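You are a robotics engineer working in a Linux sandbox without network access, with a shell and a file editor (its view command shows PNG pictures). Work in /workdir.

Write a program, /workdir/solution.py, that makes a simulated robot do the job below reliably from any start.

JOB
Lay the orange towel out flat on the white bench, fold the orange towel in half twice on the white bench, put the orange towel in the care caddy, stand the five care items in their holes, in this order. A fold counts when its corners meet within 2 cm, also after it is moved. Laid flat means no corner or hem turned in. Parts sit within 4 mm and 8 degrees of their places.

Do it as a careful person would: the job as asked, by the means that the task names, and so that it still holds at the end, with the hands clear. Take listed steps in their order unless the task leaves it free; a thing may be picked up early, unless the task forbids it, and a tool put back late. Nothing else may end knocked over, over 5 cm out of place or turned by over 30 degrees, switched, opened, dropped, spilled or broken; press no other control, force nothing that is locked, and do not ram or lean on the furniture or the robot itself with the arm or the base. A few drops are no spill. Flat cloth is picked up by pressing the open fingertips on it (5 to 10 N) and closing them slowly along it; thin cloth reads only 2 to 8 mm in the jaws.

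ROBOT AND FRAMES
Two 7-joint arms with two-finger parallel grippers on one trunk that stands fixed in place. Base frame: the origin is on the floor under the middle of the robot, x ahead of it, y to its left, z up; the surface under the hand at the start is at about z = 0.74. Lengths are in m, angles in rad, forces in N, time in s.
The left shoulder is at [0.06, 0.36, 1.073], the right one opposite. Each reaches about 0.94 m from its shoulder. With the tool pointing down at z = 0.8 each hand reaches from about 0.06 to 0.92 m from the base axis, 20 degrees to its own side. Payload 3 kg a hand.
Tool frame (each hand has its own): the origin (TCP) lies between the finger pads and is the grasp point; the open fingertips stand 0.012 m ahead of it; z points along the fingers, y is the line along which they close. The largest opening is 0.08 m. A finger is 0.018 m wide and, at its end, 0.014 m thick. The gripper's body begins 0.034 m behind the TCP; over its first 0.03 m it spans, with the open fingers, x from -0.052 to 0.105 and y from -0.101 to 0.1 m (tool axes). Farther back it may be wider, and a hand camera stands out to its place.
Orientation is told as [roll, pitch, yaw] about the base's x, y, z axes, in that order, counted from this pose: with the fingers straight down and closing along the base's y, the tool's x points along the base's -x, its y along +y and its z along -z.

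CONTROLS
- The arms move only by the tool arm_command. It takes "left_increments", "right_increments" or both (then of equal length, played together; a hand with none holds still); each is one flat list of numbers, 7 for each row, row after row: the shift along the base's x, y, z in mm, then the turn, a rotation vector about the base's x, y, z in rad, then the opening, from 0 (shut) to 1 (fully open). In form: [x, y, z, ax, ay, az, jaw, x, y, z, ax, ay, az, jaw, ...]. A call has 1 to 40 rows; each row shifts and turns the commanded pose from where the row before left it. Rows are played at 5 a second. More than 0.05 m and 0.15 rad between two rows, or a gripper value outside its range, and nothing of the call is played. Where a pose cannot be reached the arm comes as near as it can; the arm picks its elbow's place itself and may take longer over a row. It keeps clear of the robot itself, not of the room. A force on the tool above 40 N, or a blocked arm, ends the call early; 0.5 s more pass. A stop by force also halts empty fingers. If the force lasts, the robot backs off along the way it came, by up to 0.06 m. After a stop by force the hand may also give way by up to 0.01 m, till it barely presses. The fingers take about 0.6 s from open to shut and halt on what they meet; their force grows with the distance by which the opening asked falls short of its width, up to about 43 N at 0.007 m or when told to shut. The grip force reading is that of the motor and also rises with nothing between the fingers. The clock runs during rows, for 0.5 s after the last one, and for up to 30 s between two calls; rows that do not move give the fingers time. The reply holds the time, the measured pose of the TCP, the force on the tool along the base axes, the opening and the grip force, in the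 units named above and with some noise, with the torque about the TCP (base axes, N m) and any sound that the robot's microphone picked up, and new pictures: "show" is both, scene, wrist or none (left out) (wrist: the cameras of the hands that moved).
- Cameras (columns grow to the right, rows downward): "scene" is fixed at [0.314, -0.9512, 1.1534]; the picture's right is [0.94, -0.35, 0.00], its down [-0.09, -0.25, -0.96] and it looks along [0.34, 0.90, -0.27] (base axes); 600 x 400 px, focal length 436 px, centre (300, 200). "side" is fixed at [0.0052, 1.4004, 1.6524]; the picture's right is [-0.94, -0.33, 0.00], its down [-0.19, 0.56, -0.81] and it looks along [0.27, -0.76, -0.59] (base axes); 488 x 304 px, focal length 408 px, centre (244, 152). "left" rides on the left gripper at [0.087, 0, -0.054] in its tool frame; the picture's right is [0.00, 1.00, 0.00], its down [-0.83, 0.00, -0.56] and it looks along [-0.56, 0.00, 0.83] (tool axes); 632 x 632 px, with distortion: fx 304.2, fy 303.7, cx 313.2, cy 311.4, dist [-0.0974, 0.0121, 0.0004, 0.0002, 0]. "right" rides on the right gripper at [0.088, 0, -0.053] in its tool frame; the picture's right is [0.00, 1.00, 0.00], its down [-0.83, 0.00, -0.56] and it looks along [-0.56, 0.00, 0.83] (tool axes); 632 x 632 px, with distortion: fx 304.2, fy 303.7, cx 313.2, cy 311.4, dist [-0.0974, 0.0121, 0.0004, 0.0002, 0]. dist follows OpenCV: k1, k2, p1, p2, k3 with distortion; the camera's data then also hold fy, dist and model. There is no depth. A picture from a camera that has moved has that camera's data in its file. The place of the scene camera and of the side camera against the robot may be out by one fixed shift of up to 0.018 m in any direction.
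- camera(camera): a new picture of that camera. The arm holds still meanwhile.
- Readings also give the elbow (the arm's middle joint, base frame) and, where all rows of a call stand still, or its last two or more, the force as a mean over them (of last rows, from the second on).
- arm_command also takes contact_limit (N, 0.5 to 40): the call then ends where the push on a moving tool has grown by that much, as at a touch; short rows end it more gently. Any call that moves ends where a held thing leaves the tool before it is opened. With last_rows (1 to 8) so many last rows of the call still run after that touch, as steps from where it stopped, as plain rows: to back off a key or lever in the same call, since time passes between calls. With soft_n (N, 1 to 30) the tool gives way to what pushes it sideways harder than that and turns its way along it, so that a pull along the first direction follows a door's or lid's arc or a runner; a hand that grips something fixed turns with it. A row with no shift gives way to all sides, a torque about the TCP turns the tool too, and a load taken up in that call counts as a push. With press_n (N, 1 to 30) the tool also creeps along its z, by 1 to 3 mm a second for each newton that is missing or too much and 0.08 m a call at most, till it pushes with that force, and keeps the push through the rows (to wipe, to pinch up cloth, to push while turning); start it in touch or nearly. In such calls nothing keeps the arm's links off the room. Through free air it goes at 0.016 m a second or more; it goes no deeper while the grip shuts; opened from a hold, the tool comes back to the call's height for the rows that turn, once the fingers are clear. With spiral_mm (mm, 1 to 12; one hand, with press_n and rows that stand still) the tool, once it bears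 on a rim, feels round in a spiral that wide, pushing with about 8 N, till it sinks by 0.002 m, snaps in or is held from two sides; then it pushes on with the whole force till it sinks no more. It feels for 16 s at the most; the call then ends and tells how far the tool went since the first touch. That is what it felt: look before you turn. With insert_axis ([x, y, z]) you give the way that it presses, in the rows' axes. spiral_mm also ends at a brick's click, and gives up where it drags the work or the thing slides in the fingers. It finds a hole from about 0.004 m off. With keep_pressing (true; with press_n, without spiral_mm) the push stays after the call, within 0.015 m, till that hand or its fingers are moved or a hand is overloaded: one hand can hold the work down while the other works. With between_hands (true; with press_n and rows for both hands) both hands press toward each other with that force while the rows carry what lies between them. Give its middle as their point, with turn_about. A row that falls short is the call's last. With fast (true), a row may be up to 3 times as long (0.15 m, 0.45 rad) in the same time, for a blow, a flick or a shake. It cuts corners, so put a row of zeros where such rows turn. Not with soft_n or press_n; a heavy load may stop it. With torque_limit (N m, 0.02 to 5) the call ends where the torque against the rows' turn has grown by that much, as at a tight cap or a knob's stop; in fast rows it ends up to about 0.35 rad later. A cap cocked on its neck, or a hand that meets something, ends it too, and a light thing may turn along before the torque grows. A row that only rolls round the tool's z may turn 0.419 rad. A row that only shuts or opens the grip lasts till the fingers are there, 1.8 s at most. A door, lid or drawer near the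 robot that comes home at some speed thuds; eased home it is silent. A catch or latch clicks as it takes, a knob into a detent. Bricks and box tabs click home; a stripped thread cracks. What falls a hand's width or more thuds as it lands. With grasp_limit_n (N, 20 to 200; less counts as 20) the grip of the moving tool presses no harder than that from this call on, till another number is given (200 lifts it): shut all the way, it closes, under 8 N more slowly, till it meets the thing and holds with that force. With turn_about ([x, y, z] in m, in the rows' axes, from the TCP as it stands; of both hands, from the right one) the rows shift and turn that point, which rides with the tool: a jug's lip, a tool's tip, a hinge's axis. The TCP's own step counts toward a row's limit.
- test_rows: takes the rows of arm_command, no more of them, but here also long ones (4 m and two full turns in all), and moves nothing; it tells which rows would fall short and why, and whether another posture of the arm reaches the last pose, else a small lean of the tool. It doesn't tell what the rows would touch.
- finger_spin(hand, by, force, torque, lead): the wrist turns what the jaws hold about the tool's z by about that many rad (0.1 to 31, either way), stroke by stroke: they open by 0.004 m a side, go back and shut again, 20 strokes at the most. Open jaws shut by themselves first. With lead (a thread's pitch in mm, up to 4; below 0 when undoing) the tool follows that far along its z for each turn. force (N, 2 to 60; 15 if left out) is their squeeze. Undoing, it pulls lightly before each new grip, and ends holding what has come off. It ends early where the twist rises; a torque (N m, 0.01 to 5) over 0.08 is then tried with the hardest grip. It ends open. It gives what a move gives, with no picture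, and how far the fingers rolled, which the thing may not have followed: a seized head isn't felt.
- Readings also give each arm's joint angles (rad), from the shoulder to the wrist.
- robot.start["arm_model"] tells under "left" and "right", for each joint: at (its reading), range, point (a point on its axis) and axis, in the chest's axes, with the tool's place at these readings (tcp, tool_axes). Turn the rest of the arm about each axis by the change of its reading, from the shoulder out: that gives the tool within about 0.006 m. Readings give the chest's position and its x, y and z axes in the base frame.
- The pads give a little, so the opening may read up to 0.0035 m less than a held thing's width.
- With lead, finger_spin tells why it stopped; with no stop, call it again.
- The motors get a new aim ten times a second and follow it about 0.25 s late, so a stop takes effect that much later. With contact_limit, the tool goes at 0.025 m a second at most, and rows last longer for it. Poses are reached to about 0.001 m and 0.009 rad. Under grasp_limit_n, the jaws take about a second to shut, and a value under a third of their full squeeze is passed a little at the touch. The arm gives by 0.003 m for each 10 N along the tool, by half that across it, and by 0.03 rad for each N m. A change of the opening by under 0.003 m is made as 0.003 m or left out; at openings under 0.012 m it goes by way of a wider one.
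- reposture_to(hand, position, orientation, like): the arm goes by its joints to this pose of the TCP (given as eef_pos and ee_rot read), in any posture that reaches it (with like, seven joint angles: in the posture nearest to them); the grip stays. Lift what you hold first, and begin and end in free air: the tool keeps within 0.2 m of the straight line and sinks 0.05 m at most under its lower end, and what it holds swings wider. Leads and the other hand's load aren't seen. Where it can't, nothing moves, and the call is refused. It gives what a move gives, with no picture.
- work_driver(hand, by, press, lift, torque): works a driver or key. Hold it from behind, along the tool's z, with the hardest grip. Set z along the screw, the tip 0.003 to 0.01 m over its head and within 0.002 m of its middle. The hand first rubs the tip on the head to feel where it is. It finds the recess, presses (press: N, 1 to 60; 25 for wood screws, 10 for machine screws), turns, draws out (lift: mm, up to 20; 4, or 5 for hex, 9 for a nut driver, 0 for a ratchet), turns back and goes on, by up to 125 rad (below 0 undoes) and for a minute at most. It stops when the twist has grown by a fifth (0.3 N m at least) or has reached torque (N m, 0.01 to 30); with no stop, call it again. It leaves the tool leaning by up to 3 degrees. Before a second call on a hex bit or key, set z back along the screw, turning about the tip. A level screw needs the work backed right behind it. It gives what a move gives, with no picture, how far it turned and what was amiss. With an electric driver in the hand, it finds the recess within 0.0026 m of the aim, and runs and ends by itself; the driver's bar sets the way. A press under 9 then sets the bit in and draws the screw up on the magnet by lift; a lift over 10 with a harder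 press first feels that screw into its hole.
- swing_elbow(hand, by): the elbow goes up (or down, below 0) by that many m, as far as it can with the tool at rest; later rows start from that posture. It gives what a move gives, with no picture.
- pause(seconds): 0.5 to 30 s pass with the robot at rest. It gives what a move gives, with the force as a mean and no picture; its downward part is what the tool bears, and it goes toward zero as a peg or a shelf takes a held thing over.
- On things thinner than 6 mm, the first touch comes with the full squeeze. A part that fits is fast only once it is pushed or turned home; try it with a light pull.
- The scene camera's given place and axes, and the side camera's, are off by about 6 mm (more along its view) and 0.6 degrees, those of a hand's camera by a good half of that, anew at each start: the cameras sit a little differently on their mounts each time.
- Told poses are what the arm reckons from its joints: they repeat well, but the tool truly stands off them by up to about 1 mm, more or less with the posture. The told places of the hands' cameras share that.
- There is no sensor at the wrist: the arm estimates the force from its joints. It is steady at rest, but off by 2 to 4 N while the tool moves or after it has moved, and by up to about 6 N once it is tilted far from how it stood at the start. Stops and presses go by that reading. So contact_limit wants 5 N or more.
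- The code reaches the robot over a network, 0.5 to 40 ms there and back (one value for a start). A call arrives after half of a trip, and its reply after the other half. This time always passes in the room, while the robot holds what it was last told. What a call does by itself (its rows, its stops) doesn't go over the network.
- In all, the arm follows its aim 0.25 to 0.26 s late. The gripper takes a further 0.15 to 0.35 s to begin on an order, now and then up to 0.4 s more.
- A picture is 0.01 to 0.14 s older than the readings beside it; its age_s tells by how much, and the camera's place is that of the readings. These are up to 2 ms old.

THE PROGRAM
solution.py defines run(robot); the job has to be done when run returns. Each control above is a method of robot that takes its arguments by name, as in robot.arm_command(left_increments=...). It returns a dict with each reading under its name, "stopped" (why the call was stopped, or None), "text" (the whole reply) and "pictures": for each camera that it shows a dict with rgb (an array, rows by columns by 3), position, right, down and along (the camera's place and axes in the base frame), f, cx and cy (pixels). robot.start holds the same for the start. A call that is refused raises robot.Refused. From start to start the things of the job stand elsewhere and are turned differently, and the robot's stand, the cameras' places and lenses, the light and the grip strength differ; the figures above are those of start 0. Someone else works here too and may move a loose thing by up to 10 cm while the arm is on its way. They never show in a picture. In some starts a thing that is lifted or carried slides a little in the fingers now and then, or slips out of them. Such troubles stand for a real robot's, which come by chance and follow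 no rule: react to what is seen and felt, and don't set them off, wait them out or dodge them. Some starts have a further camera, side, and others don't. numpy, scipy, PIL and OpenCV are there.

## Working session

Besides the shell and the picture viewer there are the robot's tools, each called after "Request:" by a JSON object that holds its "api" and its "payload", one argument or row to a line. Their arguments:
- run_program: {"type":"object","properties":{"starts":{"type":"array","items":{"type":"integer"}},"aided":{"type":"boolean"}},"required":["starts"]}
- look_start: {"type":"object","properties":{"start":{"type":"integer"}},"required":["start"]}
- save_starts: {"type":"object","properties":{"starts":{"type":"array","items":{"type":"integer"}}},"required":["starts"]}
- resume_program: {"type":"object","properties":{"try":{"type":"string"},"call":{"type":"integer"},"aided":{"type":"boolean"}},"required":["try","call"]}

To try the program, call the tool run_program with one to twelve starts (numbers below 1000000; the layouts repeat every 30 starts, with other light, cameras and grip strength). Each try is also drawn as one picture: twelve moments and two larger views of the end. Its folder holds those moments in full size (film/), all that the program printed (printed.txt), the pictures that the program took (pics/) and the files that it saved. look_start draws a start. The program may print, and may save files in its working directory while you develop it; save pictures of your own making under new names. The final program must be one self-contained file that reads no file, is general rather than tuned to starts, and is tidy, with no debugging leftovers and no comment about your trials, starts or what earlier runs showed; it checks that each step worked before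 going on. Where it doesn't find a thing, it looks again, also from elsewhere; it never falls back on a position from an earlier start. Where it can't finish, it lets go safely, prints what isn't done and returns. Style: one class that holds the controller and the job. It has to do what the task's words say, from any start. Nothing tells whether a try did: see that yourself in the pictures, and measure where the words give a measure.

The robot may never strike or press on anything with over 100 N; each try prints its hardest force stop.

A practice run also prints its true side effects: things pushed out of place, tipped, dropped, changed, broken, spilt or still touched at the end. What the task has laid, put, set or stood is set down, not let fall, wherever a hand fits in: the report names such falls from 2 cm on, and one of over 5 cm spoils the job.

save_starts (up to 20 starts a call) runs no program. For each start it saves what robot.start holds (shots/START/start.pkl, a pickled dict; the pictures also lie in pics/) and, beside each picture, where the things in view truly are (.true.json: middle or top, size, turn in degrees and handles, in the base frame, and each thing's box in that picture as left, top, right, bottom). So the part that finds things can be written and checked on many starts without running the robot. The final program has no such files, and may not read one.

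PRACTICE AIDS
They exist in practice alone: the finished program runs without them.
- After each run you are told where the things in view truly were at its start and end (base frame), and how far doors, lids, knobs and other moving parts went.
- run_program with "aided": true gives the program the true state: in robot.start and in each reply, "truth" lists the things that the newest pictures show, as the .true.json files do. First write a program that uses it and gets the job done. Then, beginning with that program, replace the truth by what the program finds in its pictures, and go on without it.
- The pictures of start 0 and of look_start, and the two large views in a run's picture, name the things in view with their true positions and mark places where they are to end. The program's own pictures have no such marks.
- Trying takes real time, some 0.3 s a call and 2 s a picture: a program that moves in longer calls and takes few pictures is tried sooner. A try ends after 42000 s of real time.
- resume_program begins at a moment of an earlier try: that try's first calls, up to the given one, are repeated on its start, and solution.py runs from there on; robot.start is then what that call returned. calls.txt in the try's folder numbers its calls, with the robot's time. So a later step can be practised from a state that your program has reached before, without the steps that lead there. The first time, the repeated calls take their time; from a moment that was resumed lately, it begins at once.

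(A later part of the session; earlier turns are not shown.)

View /workdir/v/a.png

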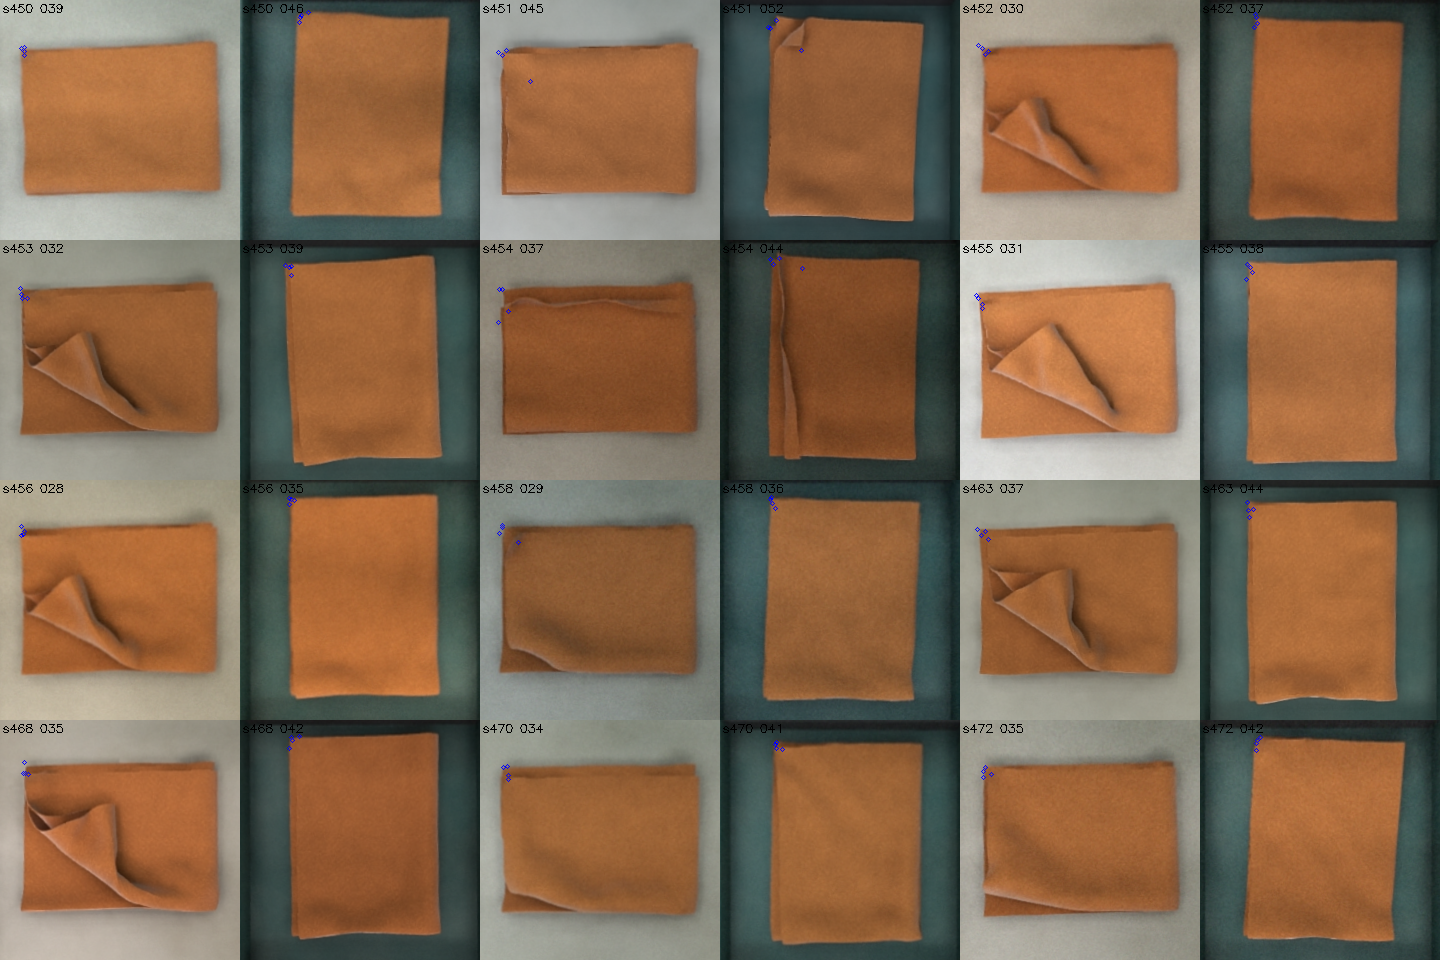

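```bash
cd /workdir/dev; ls; wc -l p*.py; cat p0_head.py
```

```text
base.py
build.sh
crop.py
e1.py
e10.py
e11.py
e12.py
e13.py
e14.py
e15.py
e16.py
e17.py
e18.py
e19.py
e2.py
e20.py
e21.py
e22.py
e23.py
e24.py
e25.py
e26.py
e27.py
e28.py
e3.py
e30.py
e4.py
e5.py
e6.py
e7.py
e8.py
e9.py
flow.sh
hooks.py
job.py
kin.py
last.sh
lg.py
lr.sh
mem.py
mont.py
old_p2_v1.txt
old_p2_v2.txt
old_p2_v3.txt
old_p2_v4.txt
old_p2_v5.txt
old_p3_v1.txt
p0_head.py
p1_motion.py
p2_towel.py
p3_fold.py
p5_items.py
p9_tail.py
pin.py
rel.py
rl.sh
seq.py
show.py
spk.py
t1.py
t10.py
t11.py
t12.py
t13.py
t14.py
t15.py
t16.py
t17.py
t18.py
t19.py
t2.py
t20.py
t21.py
t22.py
t23.py
t24.py
t3.py
t4.py
t5.py
t6.py
t7.py
t8.py
t9.py
util.py
vis.py
  113 p0_head.py
  282 p1_motion.py
  469 p2_towel.py
  183 p3_fold.py
  302 p5_items.py
    8 p9_tail.py
   11 pin.py
 1368 total
"""Lay the orange towel flat, fold it twice, put it in the care caddy, and stand the care items in their holes."""
from collections import namedtuple
from contextlib import suppress
from itertools import combinations, permutations, product

import cv2
import numpy as np
from scipy.ndimage import gaussian_filter1d
from scipy.spatial.transform import Rotation

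HANDS = ("left", "right")
OTHER = {"left": "right", "right": "left"}
SIDE = {"left": 1.0, "right": -1.0}
DOWN = np.diag([-1.0, 1.0, -1.0])       # tool axes with the fingers straight down
OPEN = 0.08                             # widest opening of the jaws
TIP = 0.012                             # fingertips ahead of the TCP
GIVE = 0.0003                           # how far the arm gives along the tool for each newton
BENCH_Z, BOARD_Z = 0.74, 0.748
CAMERA = np.array([0.087, 0.0, -0.054])  # a hand camera's place in its tool's axes
PIXEL = 0.001                           # cell of the top-down maps

TOWEL_LONG, TOWEL_SHORT = 0.392, 0.288
LAYER = 0.0015                          # thickness of the cloth
OVERHANG = 0.022                        # a folded end juts this far over the bench's edge to be taken by its faces
FROM_CORNER, FROM_HEM = 0.017, 0.004    # a corner is pinched this far along its hem and this far inside it
FLAP = 0.018                            # so much of the cloth then stands between the fingers
PINCH_GAP = 0.036                       # opening of the jaws as they come down on cloth
HEM_SPAN, DIAGONAL_SPAN = 0.355, 0.438  # from hand to hand, with a long hem or a diagonal stretched between them
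ELBOW_ROOM = 0.39                       # nearer to its shoulder than this, an arm is too folded to press gently

CADDY_SIZE = (0.316, 0.236)
CADDY_HEIGHT = 0.036
FLOOR_Z, RACK_Z = 0.744, 0.77           # the caddy's floor and the top of its rack
RACK_ALONG = (0.0958, 0.155)            # near and far side of the rack, from the caddy's middle
HOLE_ALONG = 0.1253

# parts: (from, to, width) up from the foot; grip: TCP under the top; hole: its place across the caddy and its width;
# mark: height of the telltale patch; low, high: that patch's log(red / green), log(blue / green) and log(brightness)
Item = namedtuple("Item", "name square parts grip hole mark low high")
ITEMS = (
    Item("green solution bottle", False, ((0, 0.062, 0.036), (0.075, 0.092, 0.0185)), 0.005, (0.0875, 0.0374),
         0.085, (-1.3, -0.3, -1.4), (-0.36, -0.03, 0.4)),
    Item("mini whitener bottle", False, ((0, 0.054, 0.027), (0.064, 0.08, 0.018)), 0.004, (0.039, 0.0284),
         0.073, (-0.8, 0.26, -0.8), (-0.19, 0.75, 0.6)),
    Item("cedar block", True, ((0, 0.055, 0.032),), 0.006, (-0.087, 0.0336),
         0.054, (0.25, -0.24, -0.45), (0.62, -0.03, 0.4)),
    Item("suede eraser", True, ((0.012, 0.05, 0.023), (0, 0.062, 0.022)), 0.008, (-0.039, 0.0244),
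         0.06, (0.015, -0.2, -0.2), (0.11, -0.095, 0.7)),
    Item("round dauber brush", False, ((0, 0.052, 0.0165), (0.058, 0.068, 0.021), (0.068, 0.085, 0.017)), 0.014,
         (0.0, 0.0186), 0.079, (-0.2, -0.3, -5.0), (0.3, 0.3, -0.9)),
)
BRUSH = ITEMS[-1]


def unit(v):
    v = np.asarray(v, float)
    return v / max(np.linalg.norm(v), 1e-9)


def dist(a, b):
    return float(np.linalg.norm(np.asarray(a) - np.asarray(b)))


def cross(a, b):
    return a[..., 0] * b[..., 1] - a[..., 1] * b[..., 0]


def perp(v):
    return np.array([-v[1], v[0]])


def heading(v):
    return float(np.arctan2(v[1], v[0]))


def toward(angle):
    return np.array([np.cos(angle), np.sin(angle)])


def wrap(angle, period=2 * np.pi):
    return (angle + period / 2) % period - period / 2


def pose(xy, z, yaw=0.0, lean=(0.0, 0.0)):
    """A tool pose: place, the way the fingers lean (a level vector, its length in rad) and yaw."""
    return np.array([xy[0], xy[1], z, lean[0], lean[1], yaw], float)


def tilted(xy, z, yaw, tilt):
    """A pose turned about the line that the jaws close on; a positive tilt lowers the camera."""
    return pose(xy, z, yaw, tilt * toward(yaw))


def axes_of(p):
    return (Rotation.from_rotvec([p[4], -p[3], 0]) * Rotation.from_rotvec([0, 0, p[5]])).as_matrix() @ DOWN


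class Unfinished(Exception):
    """A step of the job could not be done."""


class CaddyJob:
    def __init__(self, robot):
        self.robot = robot
        self.state = dict(robot.start)
        self.jaw = {h: min(self.width(h), OPEN) for h in HANDS}
        self.shoulder = {h: np.add(self.state["chest position"], robot.start["arm_model"][h]["point"][1])
                         for h in HANDS}
        self.mount = {h: np.zeros(3) for h in HANDS}    # true less told place of a hand camera, in its own axes
        self.twist = {h: 0.0 for h in HANDS}            # yaw of a hand less the heading of the hem that it holds
        self.near_x = self.right_y = None               # edges of the bench
        self.caddy = None
```

```bash
cd /workdir/dev; cat p1_motion.py
```

```text
    # ------------------------------------------------------------------ moving

    def call(self, control, **arguments):
        reply = getattr(self.robot, control)(**arguments)
        self.state.update(reply)
        return reply

    def width(self, hand):
        return self.state[hand + "_gripper_width"]

    def azimuth(self, hand, xy):
        return heading(np.asarray(xy[:2]) - self.shoulder[hand][:2])

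    def middle_yaw(self, hand, xy):
        """The yaw at which the last joint stands in the middle of its range."""
        return self.azimuth(hand, xy) - SIDE[hand] * np.pi / 4

    def here(self, hand):
        place = np.array(self.state[hand + "_eef_pos"], float)
        axes = Rotation.from_euler("xyz", self.state[hand + "_ee_rot"]).as_matrix() @ DOWN
        lean = unit(axes[:2, 2]) * np.arccos(np.clip(-axes[2, 2], -1, 1))
        upright = Rotation.from_rotvec([-lean[1], lean[0], 0]).as_matrix() @ axes
        middle = self.middle_yaw(hand, place)
        return pose(place, place[2], middle + wrap(heading(-upright[:2, 0]) - middle), lean)

    def yaw_for(self, hand, xy, closing, like=None):
        """The yaw that closes the jaws along a line: of the two, the one nearer to `like`."""
        like = self.azimuth(hand, xy) if like is None else like
        return like + wrap(heading(closing) - np.pi / 2 - like, np.pi)

    def allowed_yaw(self, hand, xy, yaw):
        middle = self.middle_yaw(hand, xy)
        return float(np.clip(yaw, middle - 2.5, middle + 2.5))

    def stretch(self, hand, xy, z, lean=0.0):
        """Distance from shoulder to wrist with the fingers leaning outward by that angle."""
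        out = dist(xy[:2], self.shoulder[hand][:2]) - 0.207 * np.sin(lean) - 0.088 * np.cos(lean)
        up = z - self.shoulder[hand][2] + 0.207 * np.cos(lean) - 0.088 * np.sin(lean)
        return float(np.hypot(out, up))

    def reaches(self, hand, xy):
        """Whether the hand can stand upright on the bench there."""
        return 0.215 < self.stretch(hand, xy, BENCH_Z + TIP) < 0.708

    def aloft(self, hand, xy, z, yaw, lean=0.0):
        """A pose in the air, leaning as far as the reach needs."""
        limit = 0.675 if z > BENCH_Z + 0.06 else 0.708
        while lean < 0.7 and self.stretch(hand, xy, z, lean) > limit:
            lean += 0.02
        while lean > -0.5 and self.stretch(hand, xy, z, lean) < 0.225:
            lean -= 0.02
        return pose(xy, z, self.allowed_yaw(hand, xy, yaw), lean * toward(self.azimuth(hand, xy)))

    def play(self, rows, **options):
        """Plays rows for one or both hands; False if a call was stopped."""
        for hand in rows:
            rows[hand] = [[*row[:6], min(row[6] / OPEN, 1.0)] for row in rows[hand]]
        for first in range(0, len(next(iter(rows.values()))), 40):
            lists = {h + "_increments": [float(v) for row in rows[h][first:first + 40] for v in row] for h in rows}
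            if self.call("arm_command", **lists, **options)["stopped"]:
                return False
        return True

    def move(self, paths, step=0.045, rest=0, **options):
        """Takes hands through equally many poses each, in step; True if they all arrived."""
        rows = {h: [] for h in paths}
        at = {h: self.here(h) for h in paths}
        for goals in zip(*paths.values()):
            legs = {h: goal - at[h] for h, goal in zip(paths, goals)}
            count = max(max(np.linalg.norm(d[:3]) / step, (np.linalg.norm(d[3:5]) + abs(d[5])) / 0.14)
                        for d in legs.values())
            count = max(int(np.ceil(count)), 1)
            for h, leg in legs.items():
                for _ in range(count):
                    before, at[h] = at[h], at[h] + leg / count
                    turn = Rotation.from_matrix(axes_of(at[h]) @ axes_of(before).T).as_rotvec()
                    rows[h].append([*(1000 * leg[:3] / count), *turn, self.jaw[h]])
        for h in paths:
            rows[h] += [[0] * 6 + [self.jaw[h]]] * rest
        return self.play(rows, **options) and all(
            dist(self.here(h)[:3], at[h][:3]) < 0.01 and dist(self.here(h)[3:], at[h][3:]) < 0.1 for h in paths)

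    def go(self, hand, *poses, **options):
        return self.move({hand: poses}, **options)

    def raised(self, hand, by):
        return self.here(hand) + [0, 0, by, 0, 0, 0]

    def travel(self, hand, goal, height=BENCH_Z + 0.18):
        """Up to a safe height, across, and down to the goal."""
        start = self.here(hand)
        over = max(height, min(start[2], goal[2]))
        poses = [goal]
        if dist(start[:2], goal[:2]) > 0.03:
            poses = [np.r_[p[:2], over, p[3:]] for p in (start, goal) if p[2] < over - 0.005] + poses
        return self.go(hand, *poses)

    def set_jaws(self, hands, opening, rest=1):
        for hand in hands:
            self.jaw[hand] = opening
        self.play({hand: [[0] * 6 + [opening]] * (1 + rest) for hand in hands})

    def reposture(self, hand, goal, like):
        """Takes an empty hand to a pose by its joints, in the posture nearest to the given one."""
        with suppress(self.robot.Refused):
            self.call("reposture_to", hand=hand, position=goal[:3].tolist(), like=[float(angle) for angle in like],
                      orientation=Rotation.from_matrix(axes_of(goal) @ DOWN).as_euler("xyz").tolist())

    def untwist(self, hand):
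        """Brings the elbow back over the line from shoulder to hand if it has wandered off."""
        at, joints = self.here(hand), self.state[hand + "_joint angles"]
        azimuth = self.azimuth(hand, at)
        if abs(joints[2]) > 0.6 or joints[5] < 0:
            self.reposture(hand, at, [azimuth, -0.3, 0.0, 2.3, 0.0, 1.1, azimuth - at[5]])

    def park(self, hand, far=False):
        """Takes a hand up and to its own side, out of the other's way."""
        goal = pose((0.42, -0.52 if hand == "right" else 0.66 if far else 0.3), 1.1)
        if dist(self.here(hand), goal) > 0.03:
            self.jaw[hand] = OPEN
            self.travel(hand, goal)
            self.untwist(hand)

    # ------------------------------------------------------------------ seeing

    def snap(self, hand):
        picture = dict(self.call("camera", camera=hand)["pictures"][hand])
        picture["axes"] = np.array([picture["right"], picture["down"], picture["along"]], float)
        picture["position"] = picture["position"] + self.mount[hand] @ picture["axes"]
        picture["lens"] = np.array([[picture["f"], 0, picture["cx"] - 0.5],
                                    [0, picture.get("fy", picture["f"]), picture["cy"] - 0.5], [0, 0, 1]])
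        picture["dist"] = np.array(picture.get("dist", np.zeros(5)), float)
        return picture

    def look_down(self, hand, xy, height):
        """A picture from above, with the point in the middle of the part that the fingers leave free."""
        self.jaw[hand] = OPEN
        self.travel(hand, pose((xy[0] + 0.06, xy[1]), BENCH_Z + height - 0.03, 0.0, (-0.3, 0.0)))
        self.untwist(hand)
        return self.snap(hand)

    @staticmethod
    def project(picture, points):
        """Pixels of points in the base frame; far outside the picture for those that it cannot show."""
        local = (np.asarray(points, float) - picture["position"]) @ picture["axes"].T
        depth = np.maximum(local[..., 2], 1e-3)
        x, y = local[..., 0] / depth, local[..., 1] / depth
        k1, k2, p1, p2, k3 = picture["dist"]
        r2 = np.minimum(x * x + y * y, 3.5)
        gain = 1 + r2 * (k1 + r2 * (k2 + r2 * k3))
        u = x * gain + 2 * p1 * x * y + p2 * (r2 + 2 * x * x)
        v = y * gain + 2 * p2 * x * y + p1 * (r2 + 2 * y * y)
        lens = picture["lens"]
        return np.stack([lens[0, 0] * u + lens[0, 2], lens[1, 1] * v + lens[1, 2]], -1)

    def pixels(self, picture, points):
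        return np.clip(np.rint(self.project(picture, points)), 0, len(picture["rgb"]) - 1).astype(int)

    @staticmethod
    def sight_lines(picture, pixels):
        """Directions of pixels in the camera's axes, at unit depth."""
        flat = cv2.undistortPointsIter(np.array(pixels, float).reshape(-1, 1, 2), picture["lens"], picture["dist"],
                                       None, None, (cv2.TERM_CRITERIA_COUNT, 30, 0))[:, 0]
        return np.c_[flat, np.ones(len(flat))]

    def top_down(self, picture, low, high, z, image=None, cell=PIXEL):
        """The picture laid on a level plane between two corners: rows run along x, columns along y."""
        x, y = np.meshgrid(np.arange(low[0], high[0], cell), np.arange(low[1], high[1], cell), indexing="ij")
        pixels = self.project(picture, np.stack([x, y, np.full_like(x, z)], -1)).astype(np.float32)
        return cv2.remap(picture["rgb"] if image is None else image, pixels[..., 0], pixels[..., 1], cv2.INTER_LINEAR)

    @staticmethod
    def balanced(picture):
        """The picture's colours as parts of the bench's white."""
        rgb = cv2.GaussianBlur(picture["rgb"], (0, 0), 0.8).astype(np.float32) + 3
        free = rgb[:380].reshape(-1, 3)
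        return rgb / np.median(free[free.min(1) > np.percentile(free.min(1), 70)], axis=0)

    @staticmethod
    def largest(mask):
        count, labels, stats, _ = cv2.connectedComponentsWithStats(mask.astype(np.uint8))
        return labels == 1 + np.argmax(stats[1:, 4]) if count > 1 else np.zeros(mask.shape, bool)

    @staticmethod
    def opened(mask, size):
        disc = cv2.getStructuringElement(cv2.MORPH_ELLIPSE, (size, size))
        return cv2.morphologyEx(mask.astype(np.uint8), cv2.MORPH_OPEN, disc) > 0

    @staticmethod
    def closed(mask, size):
        disc = cv2.getStructuringElement(cv2.MORPH_ELLIPSE, (size, size))
        return cv2.morphologyEx(mask.astype(np.uint8), cv2.MORPH_CLOSE, disc) > 0

    def calibrate(self, hand, picture):
        """Finds how the camera sits on its mount from where it shows the black pads of the open fingers."""
        value = cv2.GaussianBlur(picture["rgb"], (0, 0), 1).max(2).astype(float)
        pads = []
        for left in (110, 370):
            window = value[350:510, left:left + 160]
            dark, light = np.percentile(window, [5, 50])
            rows, columns = np.nonzero(self.largest(self.opened(window < 0.6 * dark + 0.4 * light, 5)))
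            pads.append((left + columns.mean(), 350 + rows.mean(), len(rows)))
        pads = np.array(pads)
        lines = self.sight_lines(picture, pads[:, :2])
        spacing = lines[1, 0] - lines[0, 0]
        fill = pads[:, 2] / spacing ** 2 / (picture["f"] / 304.2) ** 2
        if np.abs(fill / 3400 - 1).max() > 0.1 or abs(lines[1, 1] - lines[0, 1]) > 0.02:
            return False
        self.mount[hand] = 0.094 * np.array([0.0, 0.417, 1.0]) - 0.094 * 0.945 / spacing * lines.mean(0)
        return True

    def find_bench(self, picture):
        """The near and the right edge of the bench top."""
        low = np.array([0.1, -0.85])
        view = cv2.GaussianBlur(self.top_down(picture, low, (0.8, 0.0), BENCH_Z), (0, 0), 1.5).astype(float) + 1
        value = view.mean(2)
        tint = view / value[..., None]
        pale = (value > 0.8 * np.percentile(value, 85)) & (np.ptp(tint, axis=2) < 0.35)
        white, level = np.median(tint[pale], axis=0), np.median(value[pale])
        top = self.largest(self.opened((np.abs(tint - white).max(2) < 0.09) & (value > 0.62 * level), 15))
        across, along = top.sum(1) > 100, top.sum(0) > 100
        if not (across.any() and along.any()):
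            return False
        self.near_x = low[0] + PIXEL * np.percentile(top[:, along].argmax(0), 30)
        self.right_y = low[1] + PIXEL * np.percentile(top[across].argmax(1), 30)
        return True

    def measure_edge(self):
        """The bench's right edge once more, from close by: things are taken there with little room to spare."""
        low = np.array([self.near_x + 0.2, self.right_y - 0.025])
        view = self.top_down(self.look_down("right", low + 0.025, 0.18), low, low + 0.05, BENCH_Z)
        profile = gaussian_filter1d(np.median(view.min(2), axis=0), 1.0, order=1)
        if profile.max() > 5:
            self.right_y = low[1] + PIXEL * np.argmax(profile)

    def find_caddy(self, picture):
        """Middle and direction of the caddy, from the teal that the picture shows both at its foot and at its rim."""
        low, high = np.array([self.near_x, self.right_y]), (self.near_x + 0.7, self.right_y + 1.0)
        rgb = 150 * self.balanced(picture)
        teal = (rgb[..., 1] > 1.17 * rgb[..., 0]) & (rgb[..., 1] > 0.85 * rgb[..., 2]) & (rgb[..., 0] < 100)
        tray = self.closed(self.largest(self.opened(teal, 3)), 5) | self.opened(rgb.max(2) < 75, 3)
        tray[380:] = False
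        tray = (255 * tray).astype(np.uint8)
        both = [self.top_down(picture, low, high, BENCH_Z + z, tray) > 127 for z in (0.0, CADDY_HEIGHT)]
        cells = np.argwhere(self.largest(self.opened(self.closed(both[0] & both[1], 9), 15)))
        if len(cells) < 100:
            return False
        middle, sides, angle = cv2.minAreaRect(cells.astype(np.float32))
        if np.abs(PIXEL * np.sort(sides)[::-1] - CADDY_SIZE).max() > 0.015:
            return False
        angle = wrap(np.radians(angle) + (0 if sides[0] > sides[1] else np.pi / 2), np.pi)
        self.caddy = {"middle": low + PIXEL * np.array(middle), "along": toward(angle)}
        return True

    def caddy_point(self, along, across):
        return self.caddy["middle"] + along * self.caddy["along"] + across * perp(self.caddy["along"])

    def wall_y(self):
        """How far the caddy stands out to the right."""
        return min(self.caddy_point(s * CADDY_SIZE[0] / 2, -CADDY_SIZE[1] / 2)[1] for s in (-1, 1))

    def look_for_caddy(self):
        for dx, dy in ((0.2, 0.58), (0.25, 0.45), (0.15, 0.7), (0.3, 0.35)):
            if self.find_caddy(self.look_down("left", (self.near_x + dx, self.right_y + dy), 0.42)):
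                return
        raise Unfinished("the caddy was not found")

    def look_for_bench(self):
        if not any(self.find_bench(self.look_down("right", xy, 0.5)) for xy in ((0.5, -0.3), (0.42, -0.4), (0.55, -0.15))):
            raise Unfinished("the bench was not found")

    def survey(self):
        """Calibrates both hand cameras over bare bench, and finds the bench and the caddy."""
        self.park("left")
        self.look_for_bench()
        for hand, across, look in (("right", 0.28, self.measure_edge), ("left", 0.6, self.look_for_caddy)):
            for dx, dy in ((0.0, 0.0), (0.02, -0.07), (0.02, 0.07)):
                self.travel(hand, tilted((self.near_x + 0.36 + dx, self.right_y + across + dy), 0.9, 0.0, -0.15))
                if self.calibrate(hand, self.snap(hand)):
                    break
            look()
            self.park(hand)
```

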